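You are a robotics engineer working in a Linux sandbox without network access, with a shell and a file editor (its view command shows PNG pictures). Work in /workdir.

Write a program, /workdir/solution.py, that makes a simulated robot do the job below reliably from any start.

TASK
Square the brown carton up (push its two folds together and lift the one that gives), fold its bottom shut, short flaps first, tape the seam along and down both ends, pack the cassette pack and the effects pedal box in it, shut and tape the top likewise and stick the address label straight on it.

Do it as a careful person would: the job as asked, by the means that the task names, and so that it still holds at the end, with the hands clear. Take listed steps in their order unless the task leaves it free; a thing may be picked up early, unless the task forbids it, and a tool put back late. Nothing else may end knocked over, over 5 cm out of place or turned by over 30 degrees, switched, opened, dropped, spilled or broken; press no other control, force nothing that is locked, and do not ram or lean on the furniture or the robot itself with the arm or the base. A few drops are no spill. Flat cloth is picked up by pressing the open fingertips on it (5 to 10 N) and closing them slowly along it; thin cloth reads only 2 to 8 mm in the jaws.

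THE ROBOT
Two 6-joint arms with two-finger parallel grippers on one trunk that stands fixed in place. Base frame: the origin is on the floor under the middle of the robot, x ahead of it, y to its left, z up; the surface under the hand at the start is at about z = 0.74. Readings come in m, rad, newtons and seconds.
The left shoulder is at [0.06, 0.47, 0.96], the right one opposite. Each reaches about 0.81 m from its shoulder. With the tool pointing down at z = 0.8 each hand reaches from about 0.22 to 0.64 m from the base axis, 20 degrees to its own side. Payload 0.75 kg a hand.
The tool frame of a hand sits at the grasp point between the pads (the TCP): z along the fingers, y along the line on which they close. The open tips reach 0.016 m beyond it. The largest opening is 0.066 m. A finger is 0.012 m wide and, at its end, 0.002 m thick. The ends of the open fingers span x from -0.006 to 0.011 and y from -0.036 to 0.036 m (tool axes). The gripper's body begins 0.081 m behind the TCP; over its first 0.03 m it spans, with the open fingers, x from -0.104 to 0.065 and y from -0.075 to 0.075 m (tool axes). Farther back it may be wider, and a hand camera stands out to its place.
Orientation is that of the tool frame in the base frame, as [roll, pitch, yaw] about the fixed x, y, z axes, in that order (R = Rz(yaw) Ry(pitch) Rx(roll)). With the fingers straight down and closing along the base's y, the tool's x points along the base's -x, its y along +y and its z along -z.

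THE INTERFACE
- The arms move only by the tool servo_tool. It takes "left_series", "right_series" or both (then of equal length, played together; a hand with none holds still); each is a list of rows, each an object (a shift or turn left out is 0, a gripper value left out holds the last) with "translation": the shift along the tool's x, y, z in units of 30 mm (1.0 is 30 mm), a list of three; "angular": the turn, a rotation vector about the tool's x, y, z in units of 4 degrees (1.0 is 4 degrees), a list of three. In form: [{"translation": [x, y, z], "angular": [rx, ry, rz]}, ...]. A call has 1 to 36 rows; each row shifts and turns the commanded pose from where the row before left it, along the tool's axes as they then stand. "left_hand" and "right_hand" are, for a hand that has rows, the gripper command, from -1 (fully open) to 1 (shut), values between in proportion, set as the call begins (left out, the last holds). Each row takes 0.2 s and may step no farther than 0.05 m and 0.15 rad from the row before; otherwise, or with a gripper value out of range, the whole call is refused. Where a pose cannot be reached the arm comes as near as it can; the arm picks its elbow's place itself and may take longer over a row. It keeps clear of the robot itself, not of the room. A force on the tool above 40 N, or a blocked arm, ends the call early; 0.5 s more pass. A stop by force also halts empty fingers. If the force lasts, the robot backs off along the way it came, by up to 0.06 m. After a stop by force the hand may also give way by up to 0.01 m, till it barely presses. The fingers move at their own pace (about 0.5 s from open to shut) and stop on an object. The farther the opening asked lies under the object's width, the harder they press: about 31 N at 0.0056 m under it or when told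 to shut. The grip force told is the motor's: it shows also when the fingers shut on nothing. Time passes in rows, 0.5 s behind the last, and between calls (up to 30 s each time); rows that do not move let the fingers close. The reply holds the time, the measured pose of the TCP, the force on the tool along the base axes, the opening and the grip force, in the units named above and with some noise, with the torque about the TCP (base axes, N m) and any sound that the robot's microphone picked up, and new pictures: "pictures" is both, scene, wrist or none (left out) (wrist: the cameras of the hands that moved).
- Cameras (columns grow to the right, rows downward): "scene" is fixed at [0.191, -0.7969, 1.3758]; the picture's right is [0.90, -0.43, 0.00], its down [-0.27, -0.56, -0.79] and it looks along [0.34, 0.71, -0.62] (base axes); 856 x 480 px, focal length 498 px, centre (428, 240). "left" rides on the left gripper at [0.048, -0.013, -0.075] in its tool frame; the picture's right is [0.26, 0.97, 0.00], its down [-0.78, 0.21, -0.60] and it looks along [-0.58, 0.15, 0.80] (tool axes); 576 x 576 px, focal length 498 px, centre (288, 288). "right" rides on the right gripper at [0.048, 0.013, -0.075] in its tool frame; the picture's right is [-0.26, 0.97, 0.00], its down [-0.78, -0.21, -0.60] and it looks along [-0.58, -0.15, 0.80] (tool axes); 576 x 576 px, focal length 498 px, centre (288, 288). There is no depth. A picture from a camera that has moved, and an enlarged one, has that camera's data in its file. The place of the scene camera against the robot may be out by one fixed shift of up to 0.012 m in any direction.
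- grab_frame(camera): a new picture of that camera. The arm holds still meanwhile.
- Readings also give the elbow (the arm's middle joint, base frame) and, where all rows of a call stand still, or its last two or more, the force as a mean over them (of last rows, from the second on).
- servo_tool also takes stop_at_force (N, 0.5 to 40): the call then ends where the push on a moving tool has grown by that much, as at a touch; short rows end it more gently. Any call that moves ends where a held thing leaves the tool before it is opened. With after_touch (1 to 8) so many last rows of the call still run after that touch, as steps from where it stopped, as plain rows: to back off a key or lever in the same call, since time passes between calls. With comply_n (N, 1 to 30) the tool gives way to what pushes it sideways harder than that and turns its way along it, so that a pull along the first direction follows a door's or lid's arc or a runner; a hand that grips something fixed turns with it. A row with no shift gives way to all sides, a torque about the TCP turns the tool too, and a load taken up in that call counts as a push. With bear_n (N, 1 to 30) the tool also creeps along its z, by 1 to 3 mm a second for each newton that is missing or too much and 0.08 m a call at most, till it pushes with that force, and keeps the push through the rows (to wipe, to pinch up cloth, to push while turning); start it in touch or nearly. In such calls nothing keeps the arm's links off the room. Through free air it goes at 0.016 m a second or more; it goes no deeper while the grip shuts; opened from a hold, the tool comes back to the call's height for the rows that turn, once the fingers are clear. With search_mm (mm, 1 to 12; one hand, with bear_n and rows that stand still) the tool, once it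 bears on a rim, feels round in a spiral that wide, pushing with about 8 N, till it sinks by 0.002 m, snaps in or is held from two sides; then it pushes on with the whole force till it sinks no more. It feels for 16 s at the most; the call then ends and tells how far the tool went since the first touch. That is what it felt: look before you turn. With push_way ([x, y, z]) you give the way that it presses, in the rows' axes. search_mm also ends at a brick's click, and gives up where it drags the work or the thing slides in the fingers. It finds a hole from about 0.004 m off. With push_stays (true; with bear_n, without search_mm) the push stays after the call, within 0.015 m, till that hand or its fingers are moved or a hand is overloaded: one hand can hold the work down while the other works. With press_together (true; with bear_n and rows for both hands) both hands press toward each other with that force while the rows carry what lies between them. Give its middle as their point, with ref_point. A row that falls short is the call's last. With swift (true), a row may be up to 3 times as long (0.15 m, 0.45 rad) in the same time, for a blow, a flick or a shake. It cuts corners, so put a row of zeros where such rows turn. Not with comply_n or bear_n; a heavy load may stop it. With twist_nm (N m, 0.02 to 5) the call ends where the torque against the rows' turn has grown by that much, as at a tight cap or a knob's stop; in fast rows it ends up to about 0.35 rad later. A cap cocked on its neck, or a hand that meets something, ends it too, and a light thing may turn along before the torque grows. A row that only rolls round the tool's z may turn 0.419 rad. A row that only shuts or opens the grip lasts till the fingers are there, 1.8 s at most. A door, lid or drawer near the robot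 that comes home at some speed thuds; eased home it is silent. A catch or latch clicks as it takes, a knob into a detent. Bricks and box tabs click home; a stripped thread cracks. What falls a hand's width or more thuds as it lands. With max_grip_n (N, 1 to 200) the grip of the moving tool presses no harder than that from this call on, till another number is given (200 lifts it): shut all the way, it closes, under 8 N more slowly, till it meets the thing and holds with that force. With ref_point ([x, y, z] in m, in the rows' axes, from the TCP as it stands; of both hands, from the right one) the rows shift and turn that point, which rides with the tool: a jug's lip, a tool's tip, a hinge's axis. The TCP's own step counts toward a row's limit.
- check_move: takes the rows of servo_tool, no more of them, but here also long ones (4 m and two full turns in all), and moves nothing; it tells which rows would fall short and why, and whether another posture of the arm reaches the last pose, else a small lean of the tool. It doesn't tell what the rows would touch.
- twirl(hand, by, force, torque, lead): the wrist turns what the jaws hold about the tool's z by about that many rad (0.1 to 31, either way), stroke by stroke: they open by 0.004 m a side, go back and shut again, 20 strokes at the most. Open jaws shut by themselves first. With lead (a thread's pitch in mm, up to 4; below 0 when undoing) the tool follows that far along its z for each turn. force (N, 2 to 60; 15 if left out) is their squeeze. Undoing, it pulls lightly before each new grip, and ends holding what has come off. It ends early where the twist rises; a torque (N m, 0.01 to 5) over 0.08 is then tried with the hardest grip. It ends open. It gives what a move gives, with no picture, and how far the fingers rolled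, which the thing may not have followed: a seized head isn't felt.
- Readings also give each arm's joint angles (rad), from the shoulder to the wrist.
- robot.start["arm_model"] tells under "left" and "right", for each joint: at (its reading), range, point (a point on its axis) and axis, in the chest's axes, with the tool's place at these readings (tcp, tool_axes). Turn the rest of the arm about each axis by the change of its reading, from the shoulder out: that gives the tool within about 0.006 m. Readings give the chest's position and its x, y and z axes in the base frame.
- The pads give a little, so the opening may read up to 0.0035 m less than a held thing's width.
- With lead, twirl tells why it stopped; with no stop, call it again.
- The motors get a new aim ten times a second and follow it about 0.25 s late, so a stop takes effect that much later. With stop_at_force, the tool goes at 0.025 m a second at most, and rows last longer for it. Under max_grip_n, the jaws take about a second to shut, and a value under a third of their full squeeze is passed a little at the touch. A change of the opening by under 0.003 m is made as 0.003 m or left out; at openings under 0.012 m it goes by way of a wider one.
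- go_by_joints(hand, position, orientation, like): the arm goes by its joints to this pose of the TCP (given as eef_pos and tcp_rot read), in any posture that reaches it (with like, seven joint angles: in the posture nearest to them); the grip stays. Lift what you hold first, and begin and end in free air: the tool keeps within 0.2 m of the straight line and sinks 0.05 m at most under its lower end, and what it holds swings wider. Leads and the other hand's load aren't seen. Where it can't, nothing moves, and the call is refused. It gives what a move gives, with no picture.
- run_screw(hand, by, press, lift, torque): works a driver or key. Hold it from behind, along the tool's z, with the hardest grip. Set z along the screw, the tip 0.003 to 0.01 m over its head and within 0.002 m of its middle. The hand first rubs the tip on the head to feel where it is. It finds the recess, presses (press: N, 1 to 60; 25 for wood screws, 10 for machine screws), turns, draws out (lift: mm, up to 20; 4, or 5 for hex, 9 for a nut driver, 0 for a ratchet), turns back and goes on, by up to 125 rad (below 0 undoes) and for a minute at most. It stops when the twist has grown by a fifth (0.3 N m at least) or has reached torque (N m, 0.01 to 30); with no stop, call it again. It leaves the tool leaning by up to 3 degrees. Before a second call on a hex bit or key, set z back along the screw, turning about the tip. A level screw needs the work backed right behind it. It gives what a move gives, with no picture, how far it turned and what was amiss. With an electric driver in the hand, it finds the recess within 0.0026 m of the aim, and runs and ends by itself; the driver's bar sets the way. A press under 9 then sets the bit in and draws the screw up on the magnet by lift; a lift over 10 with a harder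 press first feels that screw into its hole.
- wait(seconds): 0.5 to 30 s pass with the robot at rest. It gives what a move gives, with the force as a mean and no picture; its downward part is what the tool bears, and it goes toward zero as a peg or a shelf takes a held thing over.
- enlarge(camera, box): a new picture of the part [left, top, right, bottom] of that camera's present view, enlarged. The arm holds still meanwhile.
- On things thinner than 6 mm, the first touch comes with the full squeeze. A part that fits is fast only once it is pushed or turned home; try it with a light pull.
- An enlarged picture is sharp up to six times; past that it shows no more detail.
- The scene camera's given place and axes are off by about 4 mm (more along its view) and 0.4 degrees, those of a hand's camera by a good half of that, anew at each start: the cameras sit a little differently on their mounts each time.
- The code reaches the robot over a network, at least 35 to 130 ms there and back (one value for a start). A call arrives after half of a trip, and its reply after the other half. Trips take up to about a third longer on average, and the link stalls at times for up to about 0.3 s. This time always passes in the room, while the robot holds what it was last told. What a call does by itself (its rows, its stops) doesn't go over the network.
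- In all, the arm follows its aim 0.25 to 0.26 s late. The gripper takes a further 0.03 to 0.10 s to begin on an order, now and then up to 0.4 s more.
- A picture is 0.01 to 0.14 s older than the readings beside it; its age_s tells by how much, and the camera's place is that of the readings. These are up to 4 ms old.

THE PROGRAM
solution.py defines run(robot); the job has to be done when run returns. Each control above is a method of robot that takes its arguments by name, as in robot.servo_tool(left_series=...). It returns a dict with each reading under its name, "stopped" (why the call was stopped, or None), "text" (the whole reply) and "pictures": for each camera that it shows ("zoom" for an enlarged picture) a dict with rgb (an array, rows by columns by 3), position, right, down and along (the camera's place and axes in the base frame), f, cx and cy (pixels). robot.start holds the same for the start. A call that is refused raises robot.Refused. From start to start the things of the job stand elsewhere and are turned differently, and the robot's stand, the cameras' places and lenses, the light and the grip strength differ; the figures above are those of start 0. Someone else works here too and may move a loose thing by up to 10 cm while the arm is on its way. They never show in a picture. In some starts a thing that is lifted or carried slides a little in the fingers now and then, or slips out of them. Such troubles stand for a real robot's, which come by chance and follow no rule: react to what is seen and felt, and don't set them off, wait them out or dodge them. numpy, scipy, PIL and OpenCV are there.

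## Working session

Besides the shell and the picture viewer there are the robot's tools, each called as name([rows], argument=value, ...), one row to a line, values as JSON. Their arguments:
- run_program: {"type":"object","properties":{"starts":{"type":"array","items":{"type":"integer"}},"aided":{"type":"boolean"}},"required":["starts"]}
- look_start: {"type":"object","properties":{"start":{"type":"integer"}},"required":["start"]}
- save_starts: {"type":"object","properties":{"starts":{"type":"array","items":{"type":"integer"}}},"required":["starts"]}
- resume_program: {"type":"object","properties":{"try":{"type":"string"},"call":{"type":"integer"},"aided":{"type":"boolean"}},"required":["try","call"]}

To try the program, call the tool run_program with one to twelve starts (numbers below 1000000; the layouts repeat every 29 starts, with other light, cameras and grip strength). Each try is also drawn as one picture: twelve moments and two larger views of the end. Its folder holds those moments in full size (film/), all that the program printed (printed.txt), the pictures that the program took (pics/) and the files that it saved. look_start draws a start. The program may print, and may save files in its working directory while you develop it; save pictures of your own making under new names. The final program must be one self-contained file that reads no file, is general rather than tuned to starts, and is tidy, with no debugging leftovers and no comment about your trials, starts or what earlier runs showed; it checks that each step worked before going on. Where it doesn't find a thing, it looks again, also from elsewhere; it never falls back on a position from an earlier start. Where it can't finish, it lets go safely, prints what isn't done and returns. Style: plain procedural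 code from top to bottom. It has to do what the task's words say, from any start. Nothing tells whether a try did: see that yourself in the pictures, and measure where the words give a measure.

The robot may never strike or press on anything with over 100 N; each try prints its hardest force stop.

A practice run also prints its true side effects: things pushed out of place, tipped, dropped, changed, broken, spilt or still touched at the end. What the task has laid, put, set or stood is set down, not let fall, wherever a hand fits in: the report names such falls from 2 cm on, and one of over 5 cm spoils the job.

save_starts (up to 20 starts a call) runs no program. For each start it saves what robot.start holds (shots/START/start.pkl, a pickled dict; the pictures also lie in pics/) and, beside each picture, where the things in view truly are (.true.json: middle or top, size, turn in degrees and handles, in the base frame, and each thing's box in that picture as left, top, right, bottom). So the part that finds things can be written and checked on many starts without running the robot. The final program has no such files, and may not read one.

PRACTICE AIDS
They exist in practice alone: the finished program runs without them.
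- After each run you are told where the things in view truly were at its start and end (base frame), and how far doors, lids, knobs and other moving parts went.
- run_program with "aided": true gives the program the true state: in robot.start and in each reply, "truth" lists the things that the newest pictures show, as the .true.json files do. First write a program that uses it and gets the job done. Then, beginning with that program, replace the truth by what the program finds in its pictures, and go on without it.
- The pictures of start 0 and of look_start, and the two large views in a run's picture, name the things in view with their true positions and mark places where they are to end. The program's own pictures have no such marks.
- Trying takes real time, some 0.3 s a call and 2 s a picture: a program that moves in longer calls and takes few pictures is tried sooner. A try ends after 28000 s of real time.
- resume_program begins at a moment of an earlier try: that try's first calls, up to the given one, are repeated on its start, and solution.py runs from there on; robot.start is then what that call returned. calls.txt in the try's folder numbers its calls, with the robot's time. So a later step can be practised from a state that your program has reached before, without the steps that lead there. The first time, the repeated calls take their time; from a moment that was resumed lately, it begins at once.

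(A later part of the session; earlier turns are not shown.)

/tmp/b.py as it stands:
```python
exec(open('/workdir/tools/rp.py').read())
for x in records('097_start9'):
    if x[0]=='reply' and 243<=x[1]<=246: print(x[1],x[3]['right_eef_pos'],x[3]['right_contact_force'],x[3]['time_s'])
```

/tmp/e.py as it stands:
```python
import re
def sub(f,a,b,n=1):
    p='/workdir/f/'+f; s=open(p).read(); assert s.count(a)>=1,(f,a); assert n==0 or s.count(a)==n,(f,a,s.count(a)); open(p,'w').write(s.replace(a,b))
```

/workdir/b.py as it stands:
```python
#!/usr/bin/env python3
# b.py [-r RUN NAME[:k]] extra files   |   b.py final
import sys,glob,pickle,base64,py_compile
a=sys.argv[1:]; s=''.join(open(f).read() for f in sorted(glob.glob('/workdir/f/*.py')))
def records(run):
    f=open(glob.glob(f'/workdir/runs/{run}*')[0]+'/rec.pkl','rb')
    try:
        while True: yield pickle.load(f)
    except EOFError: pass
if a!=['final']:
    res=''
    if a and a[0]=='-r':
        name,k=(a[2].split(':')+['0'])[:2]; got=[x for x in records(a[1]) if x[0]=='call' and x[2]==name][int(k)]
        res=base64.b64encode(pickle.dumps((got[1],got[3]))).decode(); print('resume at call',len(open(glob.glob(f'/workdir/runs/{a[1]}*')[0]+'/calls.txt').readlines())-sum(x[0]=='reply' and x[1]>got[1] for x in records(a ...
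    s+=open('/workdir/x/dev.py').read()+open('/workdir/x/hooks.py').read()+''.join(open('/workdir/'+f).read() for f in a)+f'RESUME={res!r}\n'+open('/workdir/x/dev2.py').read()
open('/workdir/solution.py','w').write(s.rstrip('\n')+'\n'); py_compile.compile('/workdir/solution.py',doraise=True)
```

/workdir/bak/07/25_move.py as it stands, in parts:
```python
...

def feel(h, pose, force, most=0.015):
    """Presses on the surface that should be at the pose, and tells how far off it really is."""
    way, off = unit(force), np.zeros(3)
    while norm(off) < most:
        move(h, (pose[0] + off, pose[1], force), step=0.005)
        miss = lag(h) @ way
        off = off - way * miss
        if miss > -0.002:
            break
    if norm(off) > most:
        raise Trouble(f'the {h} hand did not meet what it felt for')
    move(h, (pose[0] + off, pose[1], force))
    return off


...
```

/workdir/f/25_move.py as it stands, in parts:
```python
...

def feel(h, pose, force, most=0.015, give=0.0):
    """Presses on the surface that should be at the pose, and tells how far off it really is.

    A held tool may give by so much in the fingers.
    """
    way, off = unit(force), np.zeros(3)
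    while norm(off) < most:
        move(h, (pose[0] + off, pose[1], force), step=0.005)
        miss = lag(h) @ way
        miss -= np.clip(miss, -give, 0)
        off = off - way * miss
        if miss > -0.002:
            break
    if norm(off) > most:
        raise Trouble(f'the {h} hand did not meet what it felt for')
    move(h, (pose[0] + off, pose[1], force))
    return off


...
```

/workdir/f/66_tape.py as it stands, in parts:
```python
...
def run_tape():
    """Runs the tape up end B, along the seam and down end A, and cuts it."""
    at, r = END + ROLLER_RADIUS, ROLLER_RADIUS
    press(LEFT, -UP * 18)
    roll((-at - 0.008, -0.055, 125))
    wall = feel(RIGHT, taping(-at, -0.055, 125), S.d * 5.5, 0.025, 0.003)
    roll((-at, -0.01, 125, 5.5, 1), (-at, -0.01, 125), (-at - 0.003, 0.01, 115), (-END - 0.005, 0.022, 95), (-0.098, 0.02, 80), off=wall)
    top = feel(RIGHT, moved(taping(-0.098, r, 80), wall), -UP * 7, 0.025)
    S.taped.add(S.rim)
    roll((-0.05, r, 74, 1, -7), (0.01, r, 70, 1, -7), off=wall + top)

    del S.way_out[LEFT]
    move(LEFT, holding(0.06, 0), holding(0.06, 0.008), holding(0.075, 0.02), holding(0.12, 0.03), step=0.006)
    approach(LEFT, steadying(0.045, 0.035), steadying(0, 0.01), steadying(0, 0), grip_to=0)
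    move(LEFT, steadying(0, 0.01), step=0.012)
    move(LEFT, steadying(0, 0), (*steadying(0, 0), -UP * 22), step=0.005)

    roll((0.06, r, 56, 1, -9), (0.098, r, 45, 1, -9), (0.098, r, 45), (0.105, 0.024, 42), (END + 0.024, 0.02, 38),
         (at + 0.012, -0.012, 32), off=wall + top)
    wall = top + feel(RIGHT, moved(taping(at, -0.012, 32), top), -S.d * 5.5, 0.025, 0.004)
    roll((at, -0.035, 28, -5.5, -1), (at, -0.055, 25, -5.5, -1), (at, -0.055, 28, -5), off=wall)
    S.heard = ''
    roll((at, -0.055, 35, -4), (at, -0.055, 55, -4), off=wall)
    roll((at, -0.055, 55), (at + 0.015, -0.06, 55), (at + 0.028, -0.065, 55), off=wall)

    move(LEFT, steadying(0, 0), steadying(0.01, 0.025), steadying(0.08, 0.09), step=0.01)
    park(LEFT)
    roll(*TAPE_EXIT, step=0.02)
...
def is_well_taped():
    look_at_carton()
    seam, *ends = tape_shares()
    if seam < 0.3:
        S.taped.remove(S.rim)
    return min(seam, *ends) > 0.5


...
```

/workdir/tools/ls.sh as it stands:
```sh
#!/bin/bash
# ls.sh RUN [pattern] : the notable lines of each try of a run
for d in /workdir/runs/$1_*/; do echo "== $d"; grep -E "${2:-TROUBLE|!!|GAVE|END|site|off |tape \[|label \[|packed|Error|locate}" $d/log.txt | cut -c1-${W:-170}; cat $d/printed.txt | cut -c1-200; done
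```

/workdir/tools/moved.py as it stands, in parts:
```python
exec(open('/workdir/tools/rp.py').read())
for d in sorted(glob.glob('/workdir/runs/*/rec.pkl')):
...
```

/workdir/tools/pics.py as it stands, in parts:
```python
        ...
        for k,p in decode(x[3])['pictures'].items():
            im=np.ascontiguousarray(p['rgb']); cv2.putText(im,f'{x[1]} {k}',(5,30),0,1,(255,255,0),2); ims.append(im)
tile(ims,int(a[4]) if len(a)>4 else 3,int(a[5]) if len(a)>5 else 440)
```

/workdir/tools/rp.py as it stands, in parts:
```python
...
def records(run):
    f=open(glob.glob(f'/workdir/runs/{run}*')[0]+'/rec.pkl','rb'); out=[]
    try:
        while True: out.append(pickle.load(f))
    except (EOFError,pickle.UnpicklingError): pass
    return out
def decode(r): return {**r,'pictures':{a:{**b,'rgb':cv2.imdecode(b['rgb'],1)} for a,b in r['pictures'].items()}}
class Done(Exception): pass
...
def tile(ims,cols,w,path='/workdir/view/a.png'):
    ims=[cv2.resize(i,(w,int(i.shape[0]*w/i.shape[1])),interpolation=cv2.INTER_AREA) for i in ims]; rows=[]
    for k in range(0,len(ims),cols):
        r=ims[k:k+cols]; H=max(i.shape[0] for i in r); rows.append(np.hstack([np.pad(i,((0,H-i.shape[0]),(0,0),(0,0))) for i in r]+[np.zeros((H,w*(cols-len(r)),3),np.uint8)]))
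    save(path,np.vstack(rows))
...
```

```bash
cd /workdir; grep -v "rip" runs/125_start40/log.txt | cut -c1-140 | grep -v "look_\|see_gun\|> feel"; grep "heard" runs/125_start40/verbose.txt | cut -c1-80 | tr '\n' ';'; python3 - <<'E'
exec(open('/workdir/tools/rp.py').read())
ims=[]; n=0; recs=list(records('125_start40'))
calls=[x[1] for x in recs if x[0]=='call' and x[2]=='tape_shares']
for c in calls:
    got=[x for x in recs if x[0]=='reply' and x[1]>c and x[3]['pictures']][:3]
    for x in got:
        for k,p in decode(x[3])['pictures'].items():
            im=np.ascontiguousarray(p['rgb']); cv2.putText(im,f'{x[1]} {k}',(5,30),0,1,(255,255,0),2); ims.append(im)
tile(ims,6,260)
E
```

```text
[353]       carton [ 0.445 -0.173] [128.  -3.  87.  91.  94.  90.] q0.31 err [-0.  1.] 0 z0.866 tilt90 lw88 f90 l90 b90 r101
[355]       gun psi 51.2 [122.  35. 142.] q0.32 err [ 1. -2.  2.]
[355] > run_tape
[359]       feel right [-0.2  0.2  0. ] lag [ 1.9 -2.8 -2.8]
[363]       feel right [0.  0.  3.5] lag [ 1.2  0.2 -0.1]
[365]  TROUBLE injected ['run_tape:2375', 'bad:2716']
[365] > let_go
[369]   !! go_by_joints  heard: snap
[382]       see tape gun [ 0.532 -0.49  10.734] err [ 1.3 -2.7 -0.3] q0.35
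[386] > check_table
[388]       carton [ 0.445 -0.173] [128.  -3.  90.  90.  90.  90.] q0.25 err [-0.  1.] 0 z0.866 tilt90 lwNone fNone lNone bNone rNone
[388] > tape_seam
[389]       carton [ 0.446 -0.173] [128.  -3.  90.  90.  90.  90.] q0.25 err [0. 1.] -0 z0.866 tilt90 lwNone fNone lNone bNone rNone
[397]        tape [0.58 0.   1.  ]
[397]  > get_ready_to_tape
[397]   > hold_shut
[401]       carton [ 0.445 -0.173] [128.  -3.  90.  90.  90.  90.] q0.23 err [-0.  1.] 0 z0.866 tilt90 lw88 f90 l90 b90 r101
[409]       carton [ 0.446 -0.173] [128.  -3.  90.  90.  90.  90.] q0.23 err [0. 0.] 0 z0.866 tilt90 lw88 f90 l90 b90 r101
[409]   > take_gun
[414]       see tape gun [ 0.532 -0.49  10.692] err [ 1.  -2.7 -0.3] q0.36
[424]       gun psi 50.9 [123.  34. 139.] q0.43 err [ 2. -3.  1.]
[429]       gun psi 55.0 [115.  31. 150.] q0.29 err [ 4. -2. -1.]
[435]       gun psi 51.0 [126.  33. 144.] q0.31 err [ 1. -2.  0.]
[435]  > run_tape
[439]       feel right [0. 0. 0.] lag [ 1.7 -2.9 -4.9]
[443]       feel right [0.  0.  2.1] lag [ 2.2  3.4 -0.3]
[454]       feel right [ 0.8 -1.   0. ] lag [-2.4  5.  -6.3]
[456]   !! servo_tool  heard: snap
[461]  > put_gun_back
[463]       gun psi 53.2 [123.  39. 149.] q0.27 err [ 1. -5.  1.]
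[470]       gun psi 52.8 [121.  33. 150.] q0.43 err [ 0. -2.  2.]
[480]       see tape gun [ 0.532 -0.489 10.384] err [ 0.8 -1.9  0.4] q0.35
[483]       carton [ 0.446 -0.173] [128.  -4.  90.  90.  90.  90.] q0.21 err [-0.  1.] 0 z0.866 tilt90 lwNone fNone lNone bNone rNone
[491]        tape [1. 0. 1.]
[491]  TROUBLE the tape does not lie along the seam and down both ends ['tape_seam:2418']
[491] > let_go
[496] > check_table
[498]       carton [ 0.445 -0.173] [128.  -3.  90.  90.  90.  90.] q0.21 err [-0.  1.] 0 z0.866 tilt90 lwNone fNone lNone bNone rNone
[498] > tape_seam
[499]       carton [ 0.445 -0.173] [128.  -3.  90.  90.  90.  90.] q0.21 err [-1.  1.] 0 z0.866 tilt90 lwNone fNone lNone bNone rNone
[508]        tape [1. 0. 1.]
[508]  > get_ready_to_tape
[508]   > hold_shut
[512]       carton [ 0.445 -0.173] [128.  -3.  90.  90.  90.  90.] q0.21 err [-0.  0.] 0 z0.866 tilt90 lw88 f90 l90 b90 r101
[520]       carton [ 0.446 -0.174] [128.  -3.  90.  90.  90.  90.] q0.22 err [0. 0.] 0 z0.866 tilt90 lw88 f90 l90 b90 r101
[520]   > take_gun
[526]       see tape gun [ 0.532 -0.489 10.29 ] err [ 0.6 -2.1  0.3] q0.36
[534]       gun psi 51.1 [124.  34. 141.] q0.42 err [ 1. -2. -0.]
[541]       gun psi 52.9 [120.  35. 145.] q0.31 err [ 2. -3.  1.]
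[548]       gun psi 50.4 [125.  36. 140.] q0.31 err [ 1. -2.  2.]
[548]  > run_tape
[552]       feel right [-0.8  1.1  0. ] lag [ 2.3 -2.4 -3.6]
[556]       feel right [0.  0.  3.2] lag [ 1.4  2.8 -0.1]
[567]       feel right [0. 0. 0.] lag [-3.6  2.6 -6.4]
[569]   !! servo_tool  heard: snap
[574]  > put_gun_back
[576]       gun psi 51.2 [125.  44. 142.] q0.27 err [ 1. -4.  1.]
[584]       gun psi 53.6 [117.  34. 150.] q0.43 err [ 0. -2.  1.]
[595]       see tape gun [ 0.532 -0.489  9.712] err [ 0.9 -2.4  0.7] q0.36
[598]       carton [ 0.446 -0.173] [128.  -3.  90.  90.  90.  90.] q0.21 err [0. 1.] -0 z0.866 tilt90 lwNone fNone lNone bNone rNone
[607]        tape [1. 1. 1.]
[607] done
[607] END cpu 23
[360]   !! servo_tool  heard: rip;[362]   !! servo_tool  heard: rip;[364]   !! servo_tool  heard: rip, rip, rip;[369]   !! go_by_joints  heard: snap;[440]   !! servo_tool  heard: rip;[442]   !! servo_tool  heard: rip;[444]   !! servo_tool  heard: rip, rip, rip;[451]   !! servo_tool  heard: rip, rip, rip, rip, rip;[455]   !! servo_tool  heard: snap, rip;[456]   !! servo_tool  heard: snap;[555]   !! servo_tool  heard: rip;[557]   !! servo_tool  heard: rip, rip, rip;[564]   !! servo_tool  heard: rip, rip, rip, rip, rip;[568]   !! servo_tool  heard: rip;[569]   !! servo_tool  heard: snap;
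```

View /workdir/view/a.png

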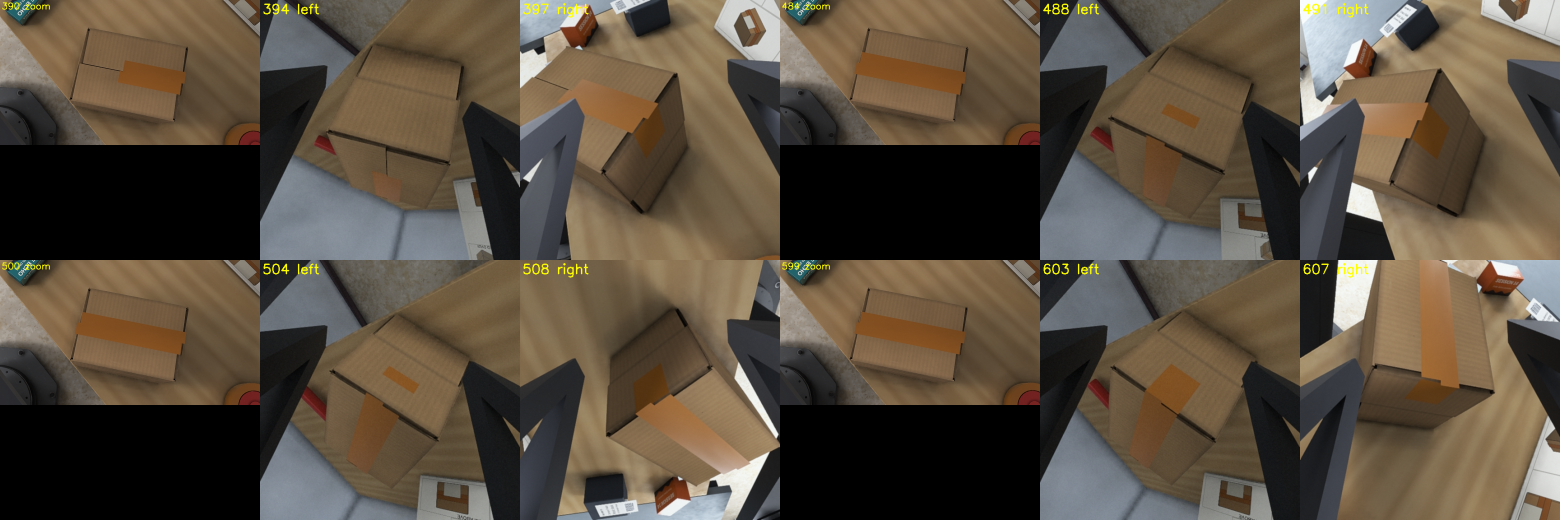

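```bash
cd /workdir; awk -F'[][]' '($2>=436 && $2<=457) || ($2>=564 && $2<=570)' runs/125_start40/verbose.txt | cut -c1-150 | grep -v " l \[\|> "; echo; grep -h -A1 -B3 "feel right" runs/120*/verbose.txt runs/123*/verbose.txt | grep "F \[ [34]\. -[34]\.  0\.\]" | grep feel | awk '{$1="";$2="";$3="";print}' | cut -c25-130 | head -70
```

```text
[437]     roll 2336 r [ 0.618 -0.377  0.999] lag [-1.  -0.3  0.1] F [0. 0. 0.] [12. -1. -4.] w 21.9
[438]     feel 442 r [ 0.611 -0.372  1.001] lag [ 1.2 -2.5 -4.9] F [-3.  4.  0.] [13. -5. -4.] w 21.9
[439]     feel 450 r [ 0.611 -0.372  1.001] lag [ 1.7 -2.9 -4.9] F [-3.  4.  0.] [12. -5. -4.] w 21.9
[439]       feel right [0. 0. 0.] lag [ 1.7 -2.9 -4.9]
[440]   !! servo_tool  heard: rip
[441]     roll 2336 r [ 0.515 -0.248  1.133] lag [-1.9  2.1 -1.1] F [0. 0. 0.] [8. 3. 0.] w 21.9
[442]   !! servo_tool  heard: rip
[442]     feel 442 r [ 0.512 -0.248  1.126] lag [-0.   2.7 -2.1] F [ 0.  0. -7.] [6. 3. 6.] w 21.9
[443]     feel 450 r [ 0.511 -0.248  1.126] lag [ 2.2  3.4 -0.3] F [ 0.  0. -7.] [-3. -1. -4.] w 21.9
[443]       feel right [0.  0.  2.1] lag [ 2.2  3.4 -0.3]
[444]   !! servo_tool  heard: rip, rip, rip
[444]     roll 2336 r [ 0.425 -0.138  1.124] lag [ 2.5  1.5 -0.2] F [-1.  1. -7.] [-3. -5. -2.] w 21.9
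[451]   !! servo_tool  heard: rip, rip, rip, rip, rip
[452]     roll 2336 r [0.282 0.045 1.041] lag [-1.   2.7 -2.7] F [0. 0. 0.] [ 0.  3. -2.] w 21.9
[453]     feel 442 r [0.289 0.036 1.04 ] lag [-2.   5.1 -5.4] F [ 3. -4.  0.] [-2. 15. -4.] w 22.3
[454]     feel 450 r [0.289 0.036 1.041] lag [-2.4  5.  -6.3] F [ 3. -4.  0.] [-2. 16. -3.] w 22.4
[454]       feel right [ 0.8 -1.   0. ] lag [-2.4  5.  -6.3]
[455]   !! servo_tool  heard: snap, rip
[455]     roll 2336 r [0.285 0.043 0.987] lag [-3.1  4.5 -5.7] F [ 3. -4.  0.] [-2. 15. -6.] w 22.6
[456]   !! servo_tool  heard: snap
[456]     roll 2336 r [ 0.328 -0.012  1.046] lag [-5.9  3.3 -7. ] F [ 2. -3.  0.] [-1. 13. -2.] w 22.8
[457]     roll 2336 r [0.312 0.009 1.032] lag [-2.1  1.4 -0.3] F [0. 0. 0.] [-2. -9. -6.] w 22.4
[564]   !! servo_tool  heard: rip, rip, rip, rip, rip
[565]     roll 2336 r [0.283 0.045 1.041] lag [-1.5  0.5 -3.4] F [0. 0. 0.] [-0.  2. -3.] w 21.9
[566]     feel 442 r [0.291 0.035 1.04 ] lag [-3.3  2.2 -6. ] F [ 3. -4.  0.] [-1. 15. -3.] w 22.6
[567]     feel 450 r [0.291 0.035 1.041] lag [-3.6  2.6 -6.4] F [ 3. -4.  0.] [-2. 14. -3.] w 22.6
[567]       feel right [0. 0. 0.] lag [-3.6  2.6 -6.4]
[568]   !! servo_tool  heard: rip
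[568]     roll 2336 r [0.286 0.041 0.987] lag [-3.7  3.2 -6.4] F [ 3. -4.  0.] [-1. 13. -5.] w 22.8
[569]   !! servo_tool  heard: snap
[569]     roll 2336 r [ 0.329 -0.012  1.045] lag [-5.9  1.8 -7.2] F [ 2. -3.  0.] [-0. 12. -2.] w 23.0
[570]     roll 2336 r [0.313 0.008 1.031] lag [-3.5  1.2 -2. ] F [0. 0. 0.] [ -2. -10.  -7.] w 22.8

 lag [3.5 3.4 0.6] F [ 3. -4. 0.] [-4. 14. -3.] w 22.0
 lag [3.4 3.1 0.6] F [ 3. -4. 0.] [-2. 12. -4.] w 22.0
 lag [ 0.5 1.3 -5.1] F [ 3. -4. 0.] [-2. 12. -6.] w 22.0
 lag [ 0.9 1.7 -5.5] F [ 3. -4. 0.] [-3. 13. -5.] w 22.0
 lag [2.3 0.1 0.8] F [ 4. -4. 0.] [-4. 14. -4.] w 22.0
 lag [1. 1.2 0.3] F [ 4. -4. 0.] [-4. -4. -6.] w 22.0
 lag [ 1.5 -1. -4.4] F [ 3. -4. 0.] [-3. 13. -6.] w 22.0
ag [ 0.1 0.4 -5. ] F [ 3. -4. 0.] [-4. -4. -4.] w 22.0
 lag [-1. 1.3 -4. ] F [ 3. -4. 0.] [-2. 18. -2.] w 22.1
lag [-0.7 1.5 -5.1] F [ 3. -4. 0.] [-3. 19. -2.] w 22.2
 lag [-0.4 2.8 -3.9] F [ 3. -4. 0.] [-1. 16. -5.] w 22.1
 lag [ 1. 2. -3.6] F [ 3. -4. 0.] [-1. 17. -4.] w 22.2
 lag [ 1.2 1.5 -3.8] F [ 3. -4. 0.] [-2. 17. -4.] w 22.2
 lag [0.1 1.8 0.1] F [ 4. -4. 0.] [-3. 14. -4.] w 22.1
 lag [0.4 1.2 0.4] F [ 4. -4. 0.] [-2. 14. -4.] w 22.1
ag [-1.8 2. -2.3] F [ 3. -4. 0.] [-2. 12. -7.] w 21.8
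ag [-0.8 1. -2.6] F [ 3. -4. 0.] [-2. 14. -6.] w 21.8
ag [-0.1 0.4 -2.8] F [ 3. -4. 0.] [-2. 15. -6.] w 21.8
 lag [ 1.3 1.7 -0.1] F [ 4. -4. 0.] [-3. 14. -4.] w 21.8
 lag [ 1.5 1.7 -0.4] F [ 4. -4. 0.] [-4. 13. -5.] w 21.8
 lag [ 1.8 1.8 -2.9] F [ 3. -4. 0.] [-3. 14. -5.] w 21.8
 lag [ 1.7 2.1 -3.1] F [ 3. -4. 0.] [-4. 10. -6.] w 21.8
 lag [-1.2 3. -3.8] F [ 3. -4. 0.] [-2. 16. -4.] w 22.3
 lag [-0.9 2.1 -3.9] F [ 3. -4. 0.] [-2. 16. -4.] w 23.1
 lag [-0.2 0.3 -3.7] F [ 3. -4. 0.] [-2. 15. -4.] w 23.1
 lag [-0.6 -0.2 -3.9] F [ 3. -4. 0.] [-2. 16. -3.] w 23.3
 lag [ 0.4 0.8 -2.3] F [ 3. -4. 0.] [-2. 14. -5.] w 21.8
 lag [ 0.5 0.7 -2.4] F [ 3. -4. 0.] [-2. 15. -5.] w 21.8
 lag [ 0.7 1.8 -2.5] F [ 4. -4. 0.] [-4. 14. -6.] w 22.0
 lag [ 0.1 1.1 -2.6] F [ 4. -4. 0.] [-4. 14. -5.] w 22.0
lag [-1.4 1.6 -6.1] F [ 3. -4. 0.] [-3. 12. -5.] w 22.4
 lag [-0.7 1.3 -6.2] F [ 3. -4. 0.] [-4. 12. -4.] w 22.7
 lag [-0.9 1.4 -6.6] F [ 3. -4. 0.] [-4. 12. -4.] w 23.0
 lag [-0.8 0.2 -5.3] F [ 4. -4. 0.] [-2. 10. -6.] w 22.1
 lag [-0.7 0.2 -5.5] F [ 4. -4. 0.] [-2. 11. -6.] w 22.1
lag [ 0.6 0.7 -2.2] F [ 4. -4. 0.] [-4. 15. -4.] w 22.1
lag [ 0.6 0.7 -2.4] F [ 4. -4. 0.] [-4. 15. -3.] w 22.1
 lag [-0.5 -0.4 -4.9] F [ 4. -4. 0.] [-4. 12. -6.] w 22.1
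 lag [-0.9 -0.3 -5. ] F [ 4. -4. 0.] [-4. 11. -6.] w 22.1
```

```bash
cd /workdir; python3 - <<'E'
exec(open('/workdir/tools/e.py').read())
sub('25_move.py','''def feel(h, pose, force, most=0.015, give=0.0):
    """Presses on the surface that should be at the pose, and tells how far off it really is.

    A held tool may give by so much in the fingers.
    """
''','''def feel(h, pose, force, most=0.015):
    """Presses on the surface that should be at the pose, and tells how far off it really is."""
''')
sub('25_move.py',"""        miss -= np.clip(miss, -give, 0)
""","")
sub('66_tape.py',"0.025, 0.003)","0.025)")
sub('66_tape.py',"0.025, 0.004)","0.025)")
E
./b.py; cp -r f bak/08
```

```text
(no output)
```

run_program(starts=[47,48,50,51,52,53], aided=true)

```text
start 47: the program ran to its end; ended at 1258 s after 768 calls; force stops 0; side effects: none; picture: runs/126_start47/film.png
truly, at the start (base frame, m): brown carton middle [0.398, -0.156, 0.742], turned -87.0 degrees; cassette pack middle [0.405, 0.07, 0.775], turned -31.0 degrees; brown carton inside top [0.354, -0.159, 0.818], turned -87.0 degrees; effects pedal box middle [0.547, 0.268, 0.764], turned 49.0 degrees; address label middle [0.642, 0.114, 0.815], turned -76.0 degrees; brown carton left bottom flap middle [0.312, -0.131, 0.748], turned to 0.0 degrees (shut 90.0, open 0.0); brown carton front bottom flap middle [0.309, -0.161, 0.742], turned to 0.0 degrees (shut 90.0, open 0.0); brown carton left wall middle [0.396, -0.126, 0.748], turned to 2.0 degrees (shut 90.0, open 0.0); brown carton back bottom flap middle [0.318, -0.311, 0.751], turned to 0.0 degrees (shut 90.0, open 0.0); brown carton back wall middle [0.407, -0.306, 0.751], turned to 178.0 degrees (shut 90.0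, open 0.0); brown carton left top flap middle [0.481, -0.121, 0.748], turned to 0.0 degrees (shut 90.0, open 0.0); brown carton front top flap middle [0.487, -0.151, 0.742], turned to 0.0 degrees (shut 90.0, open 0.0); brown carton back top flap middle [0.496, -0.3, 0.751], turned to 0.0 degrees (shut 90.0, open 0.0); label feeder middle [0.668, 0.12, 0.777], turned -76.0 degrees
truly, at the end (base frame, m): brown carton middle [0.395, -0.225, 0.792], turned 133.0 degrees; address label middle [0.423, -0.196, 0.845], turned -138.0 degrees; brown carton front top flap middle [0.423, -0.198, 0.843], turned to 90.2 degrees (shut 90.0, open 0.0); brown carton left top flap middle [0.497, -0.222, 0.839], turned to 89.9 degrees (shut 90.0, open 0.0); red tape gun middle [0.558, -0.509, 0.769], turned 7.0 degrees; brown carton left wall middle [0.523, -0.249, 0.792], turned to 89.2 degrees (shut 90.0, open 0.0); brown carton back top flap middle [0.478, -0.144, 0.843], turned to 90.2 degrees (shut 90.0, open 0.0); brown carton right top flap middle [0.403, -0.12, 0.832], turned to 100.9 degrees (shut 90.0, open 0.0)
truly, parts that move: brown carton left bottom flap turns from 90 (shut) to 0 (open) degrees: 0 at the start, 0 to 104.8 on the way, 89.7 at the end; brown carton front bottom flap turns from 90 (shut) to 0 (open) degrees: 0 at the start, -0.3 to 90.4 on the way, 90 at the end; brown carton left wall turns from 90 (shut) to 0 (open) degrees: 2 at the start, 2 to 134.1 on the way, 89.2 at the end; brown carton back bottom flap turns from 90 (shut) to 0 (open) degrees: 0 at the start, -0.4 to 90.3 on the way, 90 at the end; brown carton back wall turns from 90 (shut) to 0 (open) degrees: 178 at the start, 45.9 to 178 on the way, 90.8 at the end; brown carton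 left top flap turns from 90 (shut) to 0 (open) degrees: 0 at the start, 0 to 103.6 on the way, 89.9 at the end; brown carton front top flap turns from 90 (shut) to 0 (open) degrees: 0 at the start, -1.2 to 90.3 on the way, 90.2 at the end; brown carton back top flap turns from 90 (shut) to 0 (open) degrees: 0 at the start, -0.2 to 90.4 on the way, 90.2 at the end
The carton is packed, taped and labelled.

start 48: the program ran to its end; ended at 952 s after 602 calls; force stops 1, the hardest at 42 N; side effects: none; picture: runs/126_start48/film.png
truly, at the start (base frame, m): cassette pack middle [0.486, 0.146, 0.775], turned 90.0 degrees; brown carton inside top [0.518, -0.113, 0.818], turned -141.0 degrees; effects pedal box middle [0.383, 0.105, 0.764], turned 34.0 degrees; address label middle [0.633, 0.147, 0.815], turned -117.0 degrees; brown carton back bottom flap middle [0.373, -0.172, 0.751], turned to 0.0 degrees (shut 90.0, open 0.0); brown carton back wall middle [0.428, -0.241, 0.751], turned to 178.0 degrees (shut 90.0, open 0.0); brown carton front bottom flap middle [0.49, -0.078, 0.742], turned to 0.0 degrees (shut 90.0, open 0.0); brown carton left bottom flap middle [0.516, -0.063, 0.748], turned to 0.0 degrees (shut 90.0, open 0.0); brown carton back top flap middle [0.484, -0.311, 0.751], turned to 0.0 degrees (shut 90.0, open 0.0); brown carton left wall middle [0.569, -0.129, 0.748], turned to 2.0 degrees (shut 90.0, open 0.0); brown carton front top flap middle [0.601, -0.217, 0.742], turned to 0.0 degrees (shut 90.0, open 0.0); brown carton left top flap middle [0.622, -0.195, 0.748], turned to 0.0 degrees (shut 90.0, open 0.0)
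truly, at the end (base frame, m): brown carton middle [0.508, -0.133, 0.866], turned 130.0 degrees; cassette pack middle [0.486, 0.146, 0.775], turned 90.0 degrees; brown carton inside top [0.449, -0.182, 0.911], turned 130.0 degrees; effects pedal box middle [0.383, 0.105, 0.764], turned 34.0 degrees; address label middle [0.633, 0.147, 0.815], turned -117.0 degrees; red tape gun middle [0.579, -0.535, 0.769], turned -18.0 degrees; brown carton left bottom flap middle [0.492, -0.232, 0.913], turned to 90.0 degrees (shut 90.0, open 0.0); brown carton left wall middle [0.516, -0.262, 0.866], turned to 87.7 degrees (shut 90.0, open 0.0); brown carton back wall middle [0.387, -0.227, 0.866], turned to 92.3 degrees (shut 90.0, open 0.0); brown carton back bottom flap middle [0.416, -0.202, 0.917], turned to 90.3 degrees (shut 90.0, open 0.0); brown carton front bottom flap middle [0.479, -0.157, 0.917], turned to 90.3 degrees (shut 90.0, open 0.0)
truly, parts that move: brown carton back bottom flap turns from 90 (shut) to 0 (open) degrees: 0 at the start, 0 to 90.3 on the way, 90.3 at the end; brown carton back wall turns from 90 (shut) to 0 (open) degrees: 178 at the start, 45.5 to 178 on the way, 92.3 at the end; brown carton front bottom flap turns from 90 (shut) to 0 (open) degrees: 0 at the start, -0.2 to 90.3 on the way, 90.3 at the end; brown carton left bottom flap turns from 90 (shut) to 0 (open) degrees: 0 at the start, 0 to 107.2 on the way, 90 at the end; brown carton back top flap turns from 90 (shut) to 0 (open) degrees: 0 at the start, -0.2 to 1 on the way, 0.9 at the end; brown carton left wall turns from 90 (shut) to 0 (open) degrees: 2 at the start, 2 to 134.5 on the way, 87.7 at the end; brown carton front top flap turns from 90 (shut) to 0 (open) degrees: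 0 at the start, 0 to 1.5 on the way, 0.2 at the end; brown carton left top flap turns from 90 (shut) to 0 (open) degrees: 0 at the start, 0 to 0 on the way, 0 at the end
Trying again, since a hand met something.
Trying again, since the carton is not where it was.
Trying again, since the tape does not lie along the seam and down both ends.
Trying again, since the carton is not where it was.
Trying again, since something slipped out of the right hand.
Trying again, since the carton is not where it was.
Stopped, since something slipped out of the right hand. Not done: shutting and taping the bottom, packing the goods, shutting and taping the top, sticking the label on.

start 50: the program ran to its end; ended at 1301 s after 780 calls; force stops 0; side effects: none; picture: runs/126_start50/film.png
truly, at the start (base frame, m): brown carton middle [0.475, -0.126, 0.742], turned -76.0 degrees; cassette pack middle [0.307, 0.244, 0.775], turned 98.0 degrees; brown carton inside top [0.432, -0.137, 0.818], turned -76.0 degrees; effects pedal box middle [0.383, 0.105, 0.764], turned -123.0 degrees; address label middle [0.567, 0.071, 0.815], turned -70.0 degrees; brown carton left bottom flap middle [0.386, -0.118, 0.748], turned to 0.0 degrees (shut 90.0, open 0.0); brown carton front bottom flap middle [0.389, -0.148, 0.742], turned to 0.0 degrees (shut 90.0, open 0.0); brown carton left wall middle [0.468, -0.097, 0.748], turned to 2.0 degrees (shut 90.0, open 0.0); brown carton back bottom flap middle [0.427, -0.294, 0.751], turned to 0.0 degrees (shut 90.0, open 0.0); label feeder middle [0.591, 0.081, 0.777], turned -70.0 degrees; brown carton left top flap middle [0.55, -0.076, 0.748], turned to 0.0 degrees (shut 90.0, open 0.0); brown carton back wall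 middle [0.513, -0.271, 0.751], turned to 178.0 degrees (shut 90.0, open 0.0); brown carton front top flap middle [0.561, -0.104, 0.742], turned to 0.0 degrees (shut 90.0, open 0.0); brown carton back top flap middle [0.599, -0.249, 0.751], turned to 0.0 degrees (shut 90.0, open 0.0)
truly, at the end (base frame, m): brown carton middle [0.38, -0.229, 0.792], turned 131.0 degrees; address label middle [0.416, -0.193, 0.845], turned -138.0 degrees; red tape gun middle [0.541, -0.551, 0.769], turned -3.0 degrees
truly, parts that move: brown carton left bottom flap turns from 90 (shut) to 0 (open) degrees: 0 at the start, 0 to 109.9 on the way, 89.7 at the end; brown carton front bottom flap turns from 90 (shut) to 0 (open) degrees: 0 at the start, -0.8 to 90.3 on the way, 90 at the end; brown carton left wall turns from 90 (shut) to 0 (open) degrees: 2 at the start, 2 to 133.8 on the way, 89.2 at the end; brown carton back bottom flap turns from 90 (shut) to 0 (open) degrees: 0 at the start, -0.2 to 90.3 on the way, 90 at the end; brown carton left top flap turns from 90 (shut) to 0 (open) degrees: 0 at the start, 0 to 107.5 on the way, 89.9 at the end; brown carton back wall turns from 90 (shut) to 0 (open) degrees: 178 at the start, 46.2 to 178 on the way, 90.8 at the end; brown carton front top flap turns from 90 (shut) to 0 (open) degrees: 0 at the start, -0.1 to 90.3 on the way, 90.3 at the end; brown carton back top flap turns from 90 (shut) to 0 (open) degrees: 0 at the start, -0.9 to 90.4 on the way, 90.2 at the end
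The carton is packed, taped and labelled.

start 51: the program ran to its end; ended at 1274 s after 767 calls; force stops 0; side effects: none; picture: runs/126_start51/film.png
truly, at the start (base frame, m): brown carton middle [0.477, -0.153, 0.742], turned -80.0 degrees; cassette pack middle [0.455, 0.227, 0.775], turned -105.0 degrees; brown carton inside top [0.433, -0.161, 0.818], turned -80.0 degrees; effects pedal box middle [0.401, 0.07, 0.764], turned -64.0 degrees; address label middle [0.518, 0.068, 0.815], turned -76.0 degrees; brown carton left bottom flap middle [0.388, -0.138, 0.748], turned to 0.0 degrees (shut 90.0, open 0.0); brown carton front bottom flap middle [0.39, -0.169, 0.742], turned to 0.0 degrees (shut 90.0, open 0.0); label feeder middle [0.544, 0.074, 0.777], turned -76.0 degrees; brown carton left wall middle [0.472, -0.123, 0.748], turned to 2.0 degrees (shut 90.0, open 0.0); brown carton back bottom flap middle [0.417, -0.316, 0.751], turned to 0.0 degrees (shut 90.0, open 0.0); brown carton back wall middle [0.504, -0.3, 0.751], turned to 178.0 degrees (shut 90.0, open 0.0); brown carton left top flap middle [0.555, -0.108, 0.748], turned to 0.0 degrees (shut 90.0, open 0.0); brown carton front top flap middle [0.564, -0.137, 0.742], turned to 0.0 degrees (shut 90.0, open 0.0); brown carton back top flap middle [0.591, -0.284, 0.751], turned to 0.0 degrees (shut 90.0, open 0.0)
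truly, at the end (base frame, m): brown carton middle [0.388, -0.229, 0.792], turned 132.0 degrees; address label middle [0.422, -0.197, 0.845], turned -138.0 degrees; red tape gun middle [0.505, -0.537, 0.769], turned 4.0 degrees
truly, parts that move: brown carton left bottom flap turns from 90 (shut) to 0 (open) degrees: 0 at the start, 0 to 108.2 on the way, 89.7 at the end; brown carton front bottom flap turns from 90 (shut) to 0 (open) degrees: 0 at the start, -0.9 to 90.3 on the way, 90 at the end; brown carton left wall turns from 90 (shut) to 0 (open) degrees: 2 at the start, 2 to 132.2 on the way, 89.3 at the end; brown carton back bottom flap turns from 90 (shut) to 0 (open) degrees: 0 at the start, -2.1 to 90.3 on the way, 90 at the end; brown carton back wall turns from 90 (shut) to 0 (open) degrees: 178 at the start, 47.8 to 178 on the way, 90.7 at the end; brown carton left top flap turns from 90 (shut) to 0 (open) degrees: 0 at the start, 0 to 108.1 on the way, 90 at the end; brown carton front top flap turns from 90 (shut) to 0 (open) degrees: 0 at the start, -0.7 to 90.3 on the way, 90.3 at the end; brown carton back top flap turns from 90 (shut) to 0 (open) degrees: 0 at the start, -0.7 to 90.4 on the way, 90.2 at the end
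The carton is packed, taped and labelled.

start 52: the program ran to its end; ended at 1386 s after 829 calls; force stops 0; side effects: none; picture: runs/126_start52/film.png
truly, at the start (base frame, m): brown carton middle [0.362, -0.115, 0.742], turned -52.0 degrees; cassette pack middle [0.39, 0.178, 0.775], turned 175.0 degrees; brown carton inside top [0.327, -0.143, 0.818], turned -52.0 degrees; effects pedal box middle [0.27, 0.206, 0.764], turned -101.0 degrees; address label middle [0.601, 0.157, 0.815], turned -87.0 degrees; brown carton left bottom flap middle [0.277, -0.144, 0.748], turned to 0.0 degrees (shut 90.0, open 0.0); brown carton left wall middle [0.344, -0.091, 0.748], turned to 2.0 degrees (shut 90.0, open 0.0); brown carton front bottom flap middle [0.293, -0.17, 0.742], turned to 0.0 degrees (shut 90.0, open 0.0); brown carton left top flap middle [0.41, -0.039, 0.748], turned to 0.0 degrees (shut 90.0, open 0.0); brown carton back bottom flap middle [0.385, -0.288, 0.751], turned to 0.0 degrees (shut 90.0, open 0.0); brown carton front top flap middle [0.432, -0.06, 0.742], turned to 0.0 degrees (shut 90.0, open 0.0); brown carton back wall middle [0.455, -0.233, 0.751], turned to 178.0 degrees (shut 90.0, open 0.0); brown carton back top flap middle [0.525, -0.178, 0.751], turned to 0.0 degrees (shut 90.0, open 0.0); label feeder middle [0.627, 0.158, 0.777], turned -87.0 degrees
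truly, at the end (base frame, m): brown carton middle [0.387, -0.218, 0.792], turned 132.0 degrees; address label middle [0.417, -0.189, 0.845], turned -137.0 degrees; red tape gun middle [0.495, -0.501, 0.769], turned 32.0 degrees; brown carton left top flap middle [0.489, -0.217, 0.839], turned to 89.9 degrees (shut 90.0, open 0.0); brown carton front top flap middle [0.416, -0.192, 0.843], turned to 90.2 degrees (shut 90.0, open 0.0); brown carton left wall middle [0.516, -0.244, 0.792], turned to 89.2 degrees (shut 90.0, open 0.0)
truly, parts that move: brown carton left bottom flap turns from 90 (shut) to 0 (open) degrees: 0 at the start, 0 to 108 on the way, 89.7 at the end; brown carton left wall turns from 90 (shut) to 0 (open) degrees: 2 at the start, 2 to 133.1 on the way, 89.2 at the end; brown carton front bottom flap turns from 90 (shut) to 0 (open) degrees: 0 at the start, 0 to 90.4 on the way, 90 at the end; brown carton left top flap turns from 90 (shut) to 0 (open) degrees: 0 at the start, -0.3 to 105.6 on the way, 89.9 at the end; brown carton back bottom flap turns from 90 (shut) to 0 (open) degrees: 0 at the start, 0 to 90.4 on the way, 90 at the end; brown carton front top flap turns from 90 (shut) to 0 (open) degrees: 0 at the start, -1.2 to 90.3 on the way, 90.2 at the end; brown carton back wall turns from 90 (shut) to 0 (open) degrees: 178 at the start, 46.9 to 178 on the way, 90.8 at the end; brown carton back top flap turns from 90 (shut) to 0 (open) degrees: 0 at the start, -0.6 to 90.4 on the way, 90.2 at the end
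Trying again, since a finger came down on the cassette pack.
The carton is packed, taped and labelled.

start 53: the program ran to its end; ended at 1842 s after 1078 calls; force stops 0; side effects: none; picture: runs/126_start53/film.png
truly, at the start (base frame, m): brown carton middle [0.444, -0.12, 0.742], turned -110.0 degrees; cassette pack middle [0.402, 0.09, 0.775], turned -102.0 degrees; brown carton inside top [0.402, -0.105, 0.818], turned -110.0 degrees; effects pedal box middle [0.295, 0.147, 0.764], turned -82.0 degrees; address label middle [0.52, 0.14, 0.815], turned -90.0 degrees; label feeder middle [0.546, 0.14, 0.777], turned -90.0 degrees; brown carton back bottom flap middle [0.309, -0.231, 0.751], turned to 0.0 degrees (shut 90.0, open 0.0); brown carton front bottom flap middle [0.36, -0.09, 0.742], turned to 0.0 degrees (shut 90.0, open 0.0); brown carton left bottom flap middle [0.374, -0.063, 0.748], turned to 0.0 degrees (shut 90.0, open 0.0); brown carton right bottom flap middle [0.303, -0.261, 0.744], turned to -0.0 degrees (shut 90.0, open 0.0); brown carton back wall middle [0.393, -0.261, 0.751], turned to 178.0 degrees (shut 90.0, open 0.0); brown carton left wall middle [0.454, -0.092, 0.748], turned to 2.0 degrees (shut 90.0, open 0.0); brown carton right wall middle [0.383, -0.29, 0.744], turned to 2.0 degrees (shut 90.0, open 0.0); brown carton back top flap middle [0.477, -0.291, 0.751], turned to 0.0 degrees (shut 90.0, open 0.0); brown carton left top flap middle [0.534, -0.12, 0.748], turned to 0.0 degrees (shut 90.0, open 0.0); brown carton front top flap middle [0.527, -0.15, 0.742], turned to 0.0 degrees (shut 90.0, open 0.0)
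truly, at the end (base frame, m): brown carton middle [0.388, -0.221, 0.792], turned 131.0 degrees; address label middle [0.421, -0.193, 0.845], turned -141.0 degrees; label feeder middle [0.546, 0.14, 0.777], turned -90.0 degrees
truly, parts that move: brown carton back bottom flap turns from 90 (shut) to 0 (open) degrees: 0 at the start, 0 to 90.3 on the way, 90 at the end; brown carton front bottom flap turns from 90 (shut) to 0 (open) degrees: 0 at the start, -2.8 to 90.3 on the way, 90 at the end; brown carton left bottom flap turns from 90 (shut) to 0 (open) degrees: 0 at the start, -0.2 to 108.2 on the way, 89.7 at the end; brown carton right bottom flap turns from 90 (shut) to 0 (open) degrees: -0 at the start, -0 to 166 on the way, 94.1 at the end; brown carton back wall turns from 90 (shut) to 0 (open) degrees: 178 at the start, 47.8 to 178 on the way, 91 at the end; brown carton left wall turns from 90 (shut) to 0 (open) degrees: 2 at the start, 2 to 132.2 on the way, 89 at the end; brown carton right wall turns from 90 (shut) to 0 (open) degrees: 2 at the start, 2 to 132.2 on the way, 89 at the end; brown carton back top flap turns from 90 (shut) to 0 (open) degrees: 0 at the start, -0.4 to 90.4 on the way, 90.2 at the end
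Trying again, since the effects pedal box is not where it was.
Trying again, since the effects pedal box is not where it was.
Trying again, since the tape does not lie along the seam and down both ends.
Trying again, since the tape does not lie along the seam and down both ends.
The carton is packed, taped and labelled.
```

```bash
cd /workdir; tools/ls.sh 126 "TROUBLE|!!.*(force|reach|block|crack|thud|left the)|GAVE|END|tape \[|label \[|packed|Error|site" | cut -c1-230 | grep -v "^Trying\|choose_site"
```

```text
== /workdir/runs/126_start47/
[120]       site [  0.45  -0.15 130.  ] edges 0.264 0.352 car [-3.2 -0.6 -0. ] cas [-0.5 -1.5 -0.8] eff [-1. -1. -1.] lab [-0.7 -0.6  0. ] tap [-5.6 -1.1  1. ]
[243]   !! servo_tool stopped in row 1 (left hand): the held thing left the tool; the comman
[246]   !! servo_tool stopped in row 2 (left hand): the held thing left the tool; the comman
[403]        tape [1. 1. 1.]
[481]        packed 1.0
[532]        packed 1.0
[552]   !! servo_tool stopped in row 1 (left hand): the held thing left the tool; the comman
[555]   !! servo_tool stopped in row 2 (left hand): the held thing left the tool; the comman
[558]   !! servo_tool stopped in row 2 (left hand): the held thing left the tool; the comman
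[720]        tape [1. 1. 1.]
[721]       see label [   0.641    0.112 -166.502] err [-1.  -1.5 -0.5] q0.64
[727]       see label [   0.641    0.113 -166.531] err [-0.6 -1.4 -0.5] q0.53
[768]        label [  1.693 -36.892  -0.297]
[768] END cpu 127
The carton is packed, taped and labelled.
== /workdir/runs/126_start48/
[117]       site [  0.45  -0.15 130.  ] edges 0.312 0.308 car [3.  5.2 0.3] cas [1.6 4.  2.6] eff [0.7 2.5 0.1] lab [1.5 3.7 1.2] tap [5.1 4.  1. ]
[219]   !! servo_tool stopped in row 1 (left hand): the held thing left the tool; the comman
[221]   !! servo_tool stopped in row 1 (left hand): the held thing left the tool; the comman
[366]   !! servo_tool stopped in row 2 (right hand): the force on the tool passed its limit 
[366]     TROUBLE a hand met something ['set_down:1953', 'lower:1943', 'move:413', 'play:2656', 'play:396', 'was_stopped:362']
[395]        tape [0.5 0.5 0.5]
[399]     TROUBLE the carton is not where it was ['hold_shut:2290', 'reach_for:1892']
[500]        tape [0.5 0.5 0.5]
[500]   TROUBLE the tape does not lie along the seam and down both ends ['tape_seam:2414']
[518]        tape [0.5 0.5 0.5]
[522]     TROUBLE the carton is not where it was ['hold_shut:2290', 'reach_for:1892']
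[551]   !! servo_tool stopped in row 6 (right hand): the held thing left the tool; the comma
[551]     TROUBLE something slipped out of the right hand ['take_gun:2340', 'move:413', 'play:2656', 'play:396', 'was_stopped:360', 'check_grips:352']
[566]     TROUBLE the carton is not where it was ['hold_shut:2290', 'reach_for:1892']
[595]   !! servo_tool stopped in row 9 (right hand): the held thing left the tool; the comma
[595]     TROUBLE something slipped out of the right hand ['take_gun:2340', 'move:413', 'play:2656', 'play:396', 'was_stopped:360', 'check_grips:352']
[595] GAVE 
[602] END cpu 99
Stopped, since something slipped out of the right hand. Not done: shutting and taping the bottom, packing the goods, shutting and taping the top, sticking the label on.
== /workdir/runs/126_start50/
[129]       site [  0.45  -0.15 130.  ] edges 0.228 0.356 car [11.   7.1  1.3] cas [7.9 0.5 1. ] eff [8.2 2.7 1.5] lab [5.5 6.9 0.6] tap [11.3  6.6  0.9]
[235]   !! servo_tool stopped in row 2 (left hand): the held thing left the tool; the comman
[239]   !! servo_tool stopped in row 1 (left hand): the held thing left the tool; the comman
[241]   !! servo_tool stopped in row 2 (left hand): the held thing left the tool; the comman
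[407]        tape [1. 1. 1.]
[487]        packed 1.0
[537]        packed 1.0
[556]   !! servo_tool stopped in row 2 (left hand): the held thing left the tool; the comman
[558]   !! servo_tool stopped in row 1 (left hand): the held thing left the tool; the comman
[561]   !! servo_tool stopped in row 1 (left hand): the held thing left the tool; the comman
[564]   !! servo_tool stopped in row 1 (left hand): the held thing left the tool; the comman
[565]   !! servo_tool stopped in row 2 (left hand): the held thing left the tool; the comman
[731]        tape [1. 1. 1.]
[732]       see label [   0.574    0.078 -159.09 ] err [6.6 6.5 0.9] q0.64
[738]       see label [   0.574    0.078 -158.945] err [7.2 6.8 1.1] q0.60
[780]        label [  1.603 -26.602   0.951]
[780] END cpu 127
The carton is packed, taped and labelled.
== /workdir/runs/126_start51/
[120]       site [  0.45  -0.15 130.  ] edges 0.268 0.356 car [2.7 4.9 0.6] cas [ 0.5  3.6 -0.3] eff [ 2.1  3.4 -1.1] lab [1.8 4.3 0.1] tap [5.2 4.4 0.6]
[229]   !! servo_tool stopped in row 2 (left hand): the held thing left the tool; the comman
[232]   !! servo_tool stopped in row 2 (left hand): the held thing left the tool; the comman
[234]   !! servo_tool stopped in row 1 (left hand): the held thing left the tool; the comman
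[236]   !! servo_tool stopped in row 2 (left hand): the held thing left the tool; the comman
[396]        tape [1. 1. 1.]
[473]        packed 1.0
[525]        packed 1.0
[546]   !! servo_tool stopped in row 2 (left hand): the held thing left the tool; the comman
[549]   !! servo_tool stopped in row 2 (left hand): the held thing left the tool; the comman
[720]        tape [1. 1. 1.]
[721]       see label [   0.52     0.072 -165.842] err [2.  4.3 0.2] q0.63
[727]       see label [   0.52     0.072 -165.162] err [2.2 4.4 0.8] q0.60
[767]        label [  0.253 -53.125   0.557]
[767] END cpu 131
The carton is packed, taped and labelled.
== /workdir/runs/126_start52/
[132]       site [  0.45  -0.15 130.  ] edges 0.212 0.4 car [ 0.9 -1.6  0.2] cas [-0.4 -2.8  0.8] eff [ 2.6 -5.   0.6] lab [ 0.4 -2.1  0.1] tap [ 1.7 -1.7 -0.2]
[245]   !! servo_tool stopped in row 2 (left hand): the held thing left the tool; the comman
[248]   !! servo_tool stopped in row 2 (left hand): the held thing left the tool; the comman
[251]   !! servo_tool stopped in row 2 (left hand): the held thing left the tool; the comman
[416]        tape [1. 1. 1.]
[493]        packed 1.0
[531]    TROUBLE a finger came down on the cassette pack ['pick:1921']
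[590]        packed 1.0
[611]   !! servo_tool stopped in row 2 (left hand): the held thing left the tool; the comman
[616]   !! servo_tool stopped in row 2 (left hand): the held thing left the tool; the comman
[781]        tape [1. 1. 1.]
[782]       see label [   0.601    0.155 -176.723] err [ 0.1 -2.3  0.3] q0.65
[787]       see label [   0.601    0.155 -176.469] err [-0.1 -2.1  0.5] q0.60
[829]        label [  1.577 -34.471  -0.129]
[829] END cpu 158
The carton is packed, taped and labelled.
== /workdir/runs/126_start53/
[132]       site [  0.45  -0.15 130.  ] edges 0.212 0.308 car [-100.1 -280.5 -179.6] cas [-0.6  1.8  1. ] eff [ 23.2 -45.3  22.4] lab [-0.2  5.7 -0.2] tap [2.7 2.7 0.4]
[139]      TROUBLE the effects pedal box is not where it was ['pick:1914', 'reach_for:1892']
[151]      TROUBLE the effects pedal box is not where it was ['pick:1914', 'reach_for:1892']
[301]   !! servo_tool stopped in row 2 (left hand): the held thing left the tool; the comman
[304]   !! servo_tool stopped in row 2 (left hand): the held thing left the tool; the comman
[307]   !! servo_tool stopped in row 2 (left hand): the held thing left the tool; the comman
[474]        tape [1.  1.  0.8]
[556]        packed 1.0
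[618]        packed 1.0
[637]   !! servo_tool stopped in row 2 (left hand): the held thing left the tool; the comman
[639]   !! servo_tool stopped in row 1 (left hand): the held thing left the tool; the comman
[641]   !! servo_tool stopped in row 2 (left hand): the held thing left the tool; the comman
[644]   !! servo_tool stopped in row 2 (left hand): the held thing left the tool; the comman
[814]        tape [1. 1. 0.]
[814]   TROUBLE the tape does not lie along the seam and down both ends ['tape_seam:2414']
[827]        tape [1. 1. 0.]
[924]        tape [1. 1. 0.]
[924]   TROUBLE the tape does not lie along the seam and down both ends ['tape_seam:2414']
[937]        tape [1. 1. 0.]
[1032]        tape [1. 1. 1.]
[1033]       see label [  0.519   0.146 180.106] err [-0.9  5.6  0.1] q0.56
[1038]       see label [  0.519   0.144 180.691] err [-0.9  4.   0.7] q0.52
[1078]        label [ -1.634 -33.635  -0.795]
[1078] END cpu 203
The carton is packed, taped and labelled.
```

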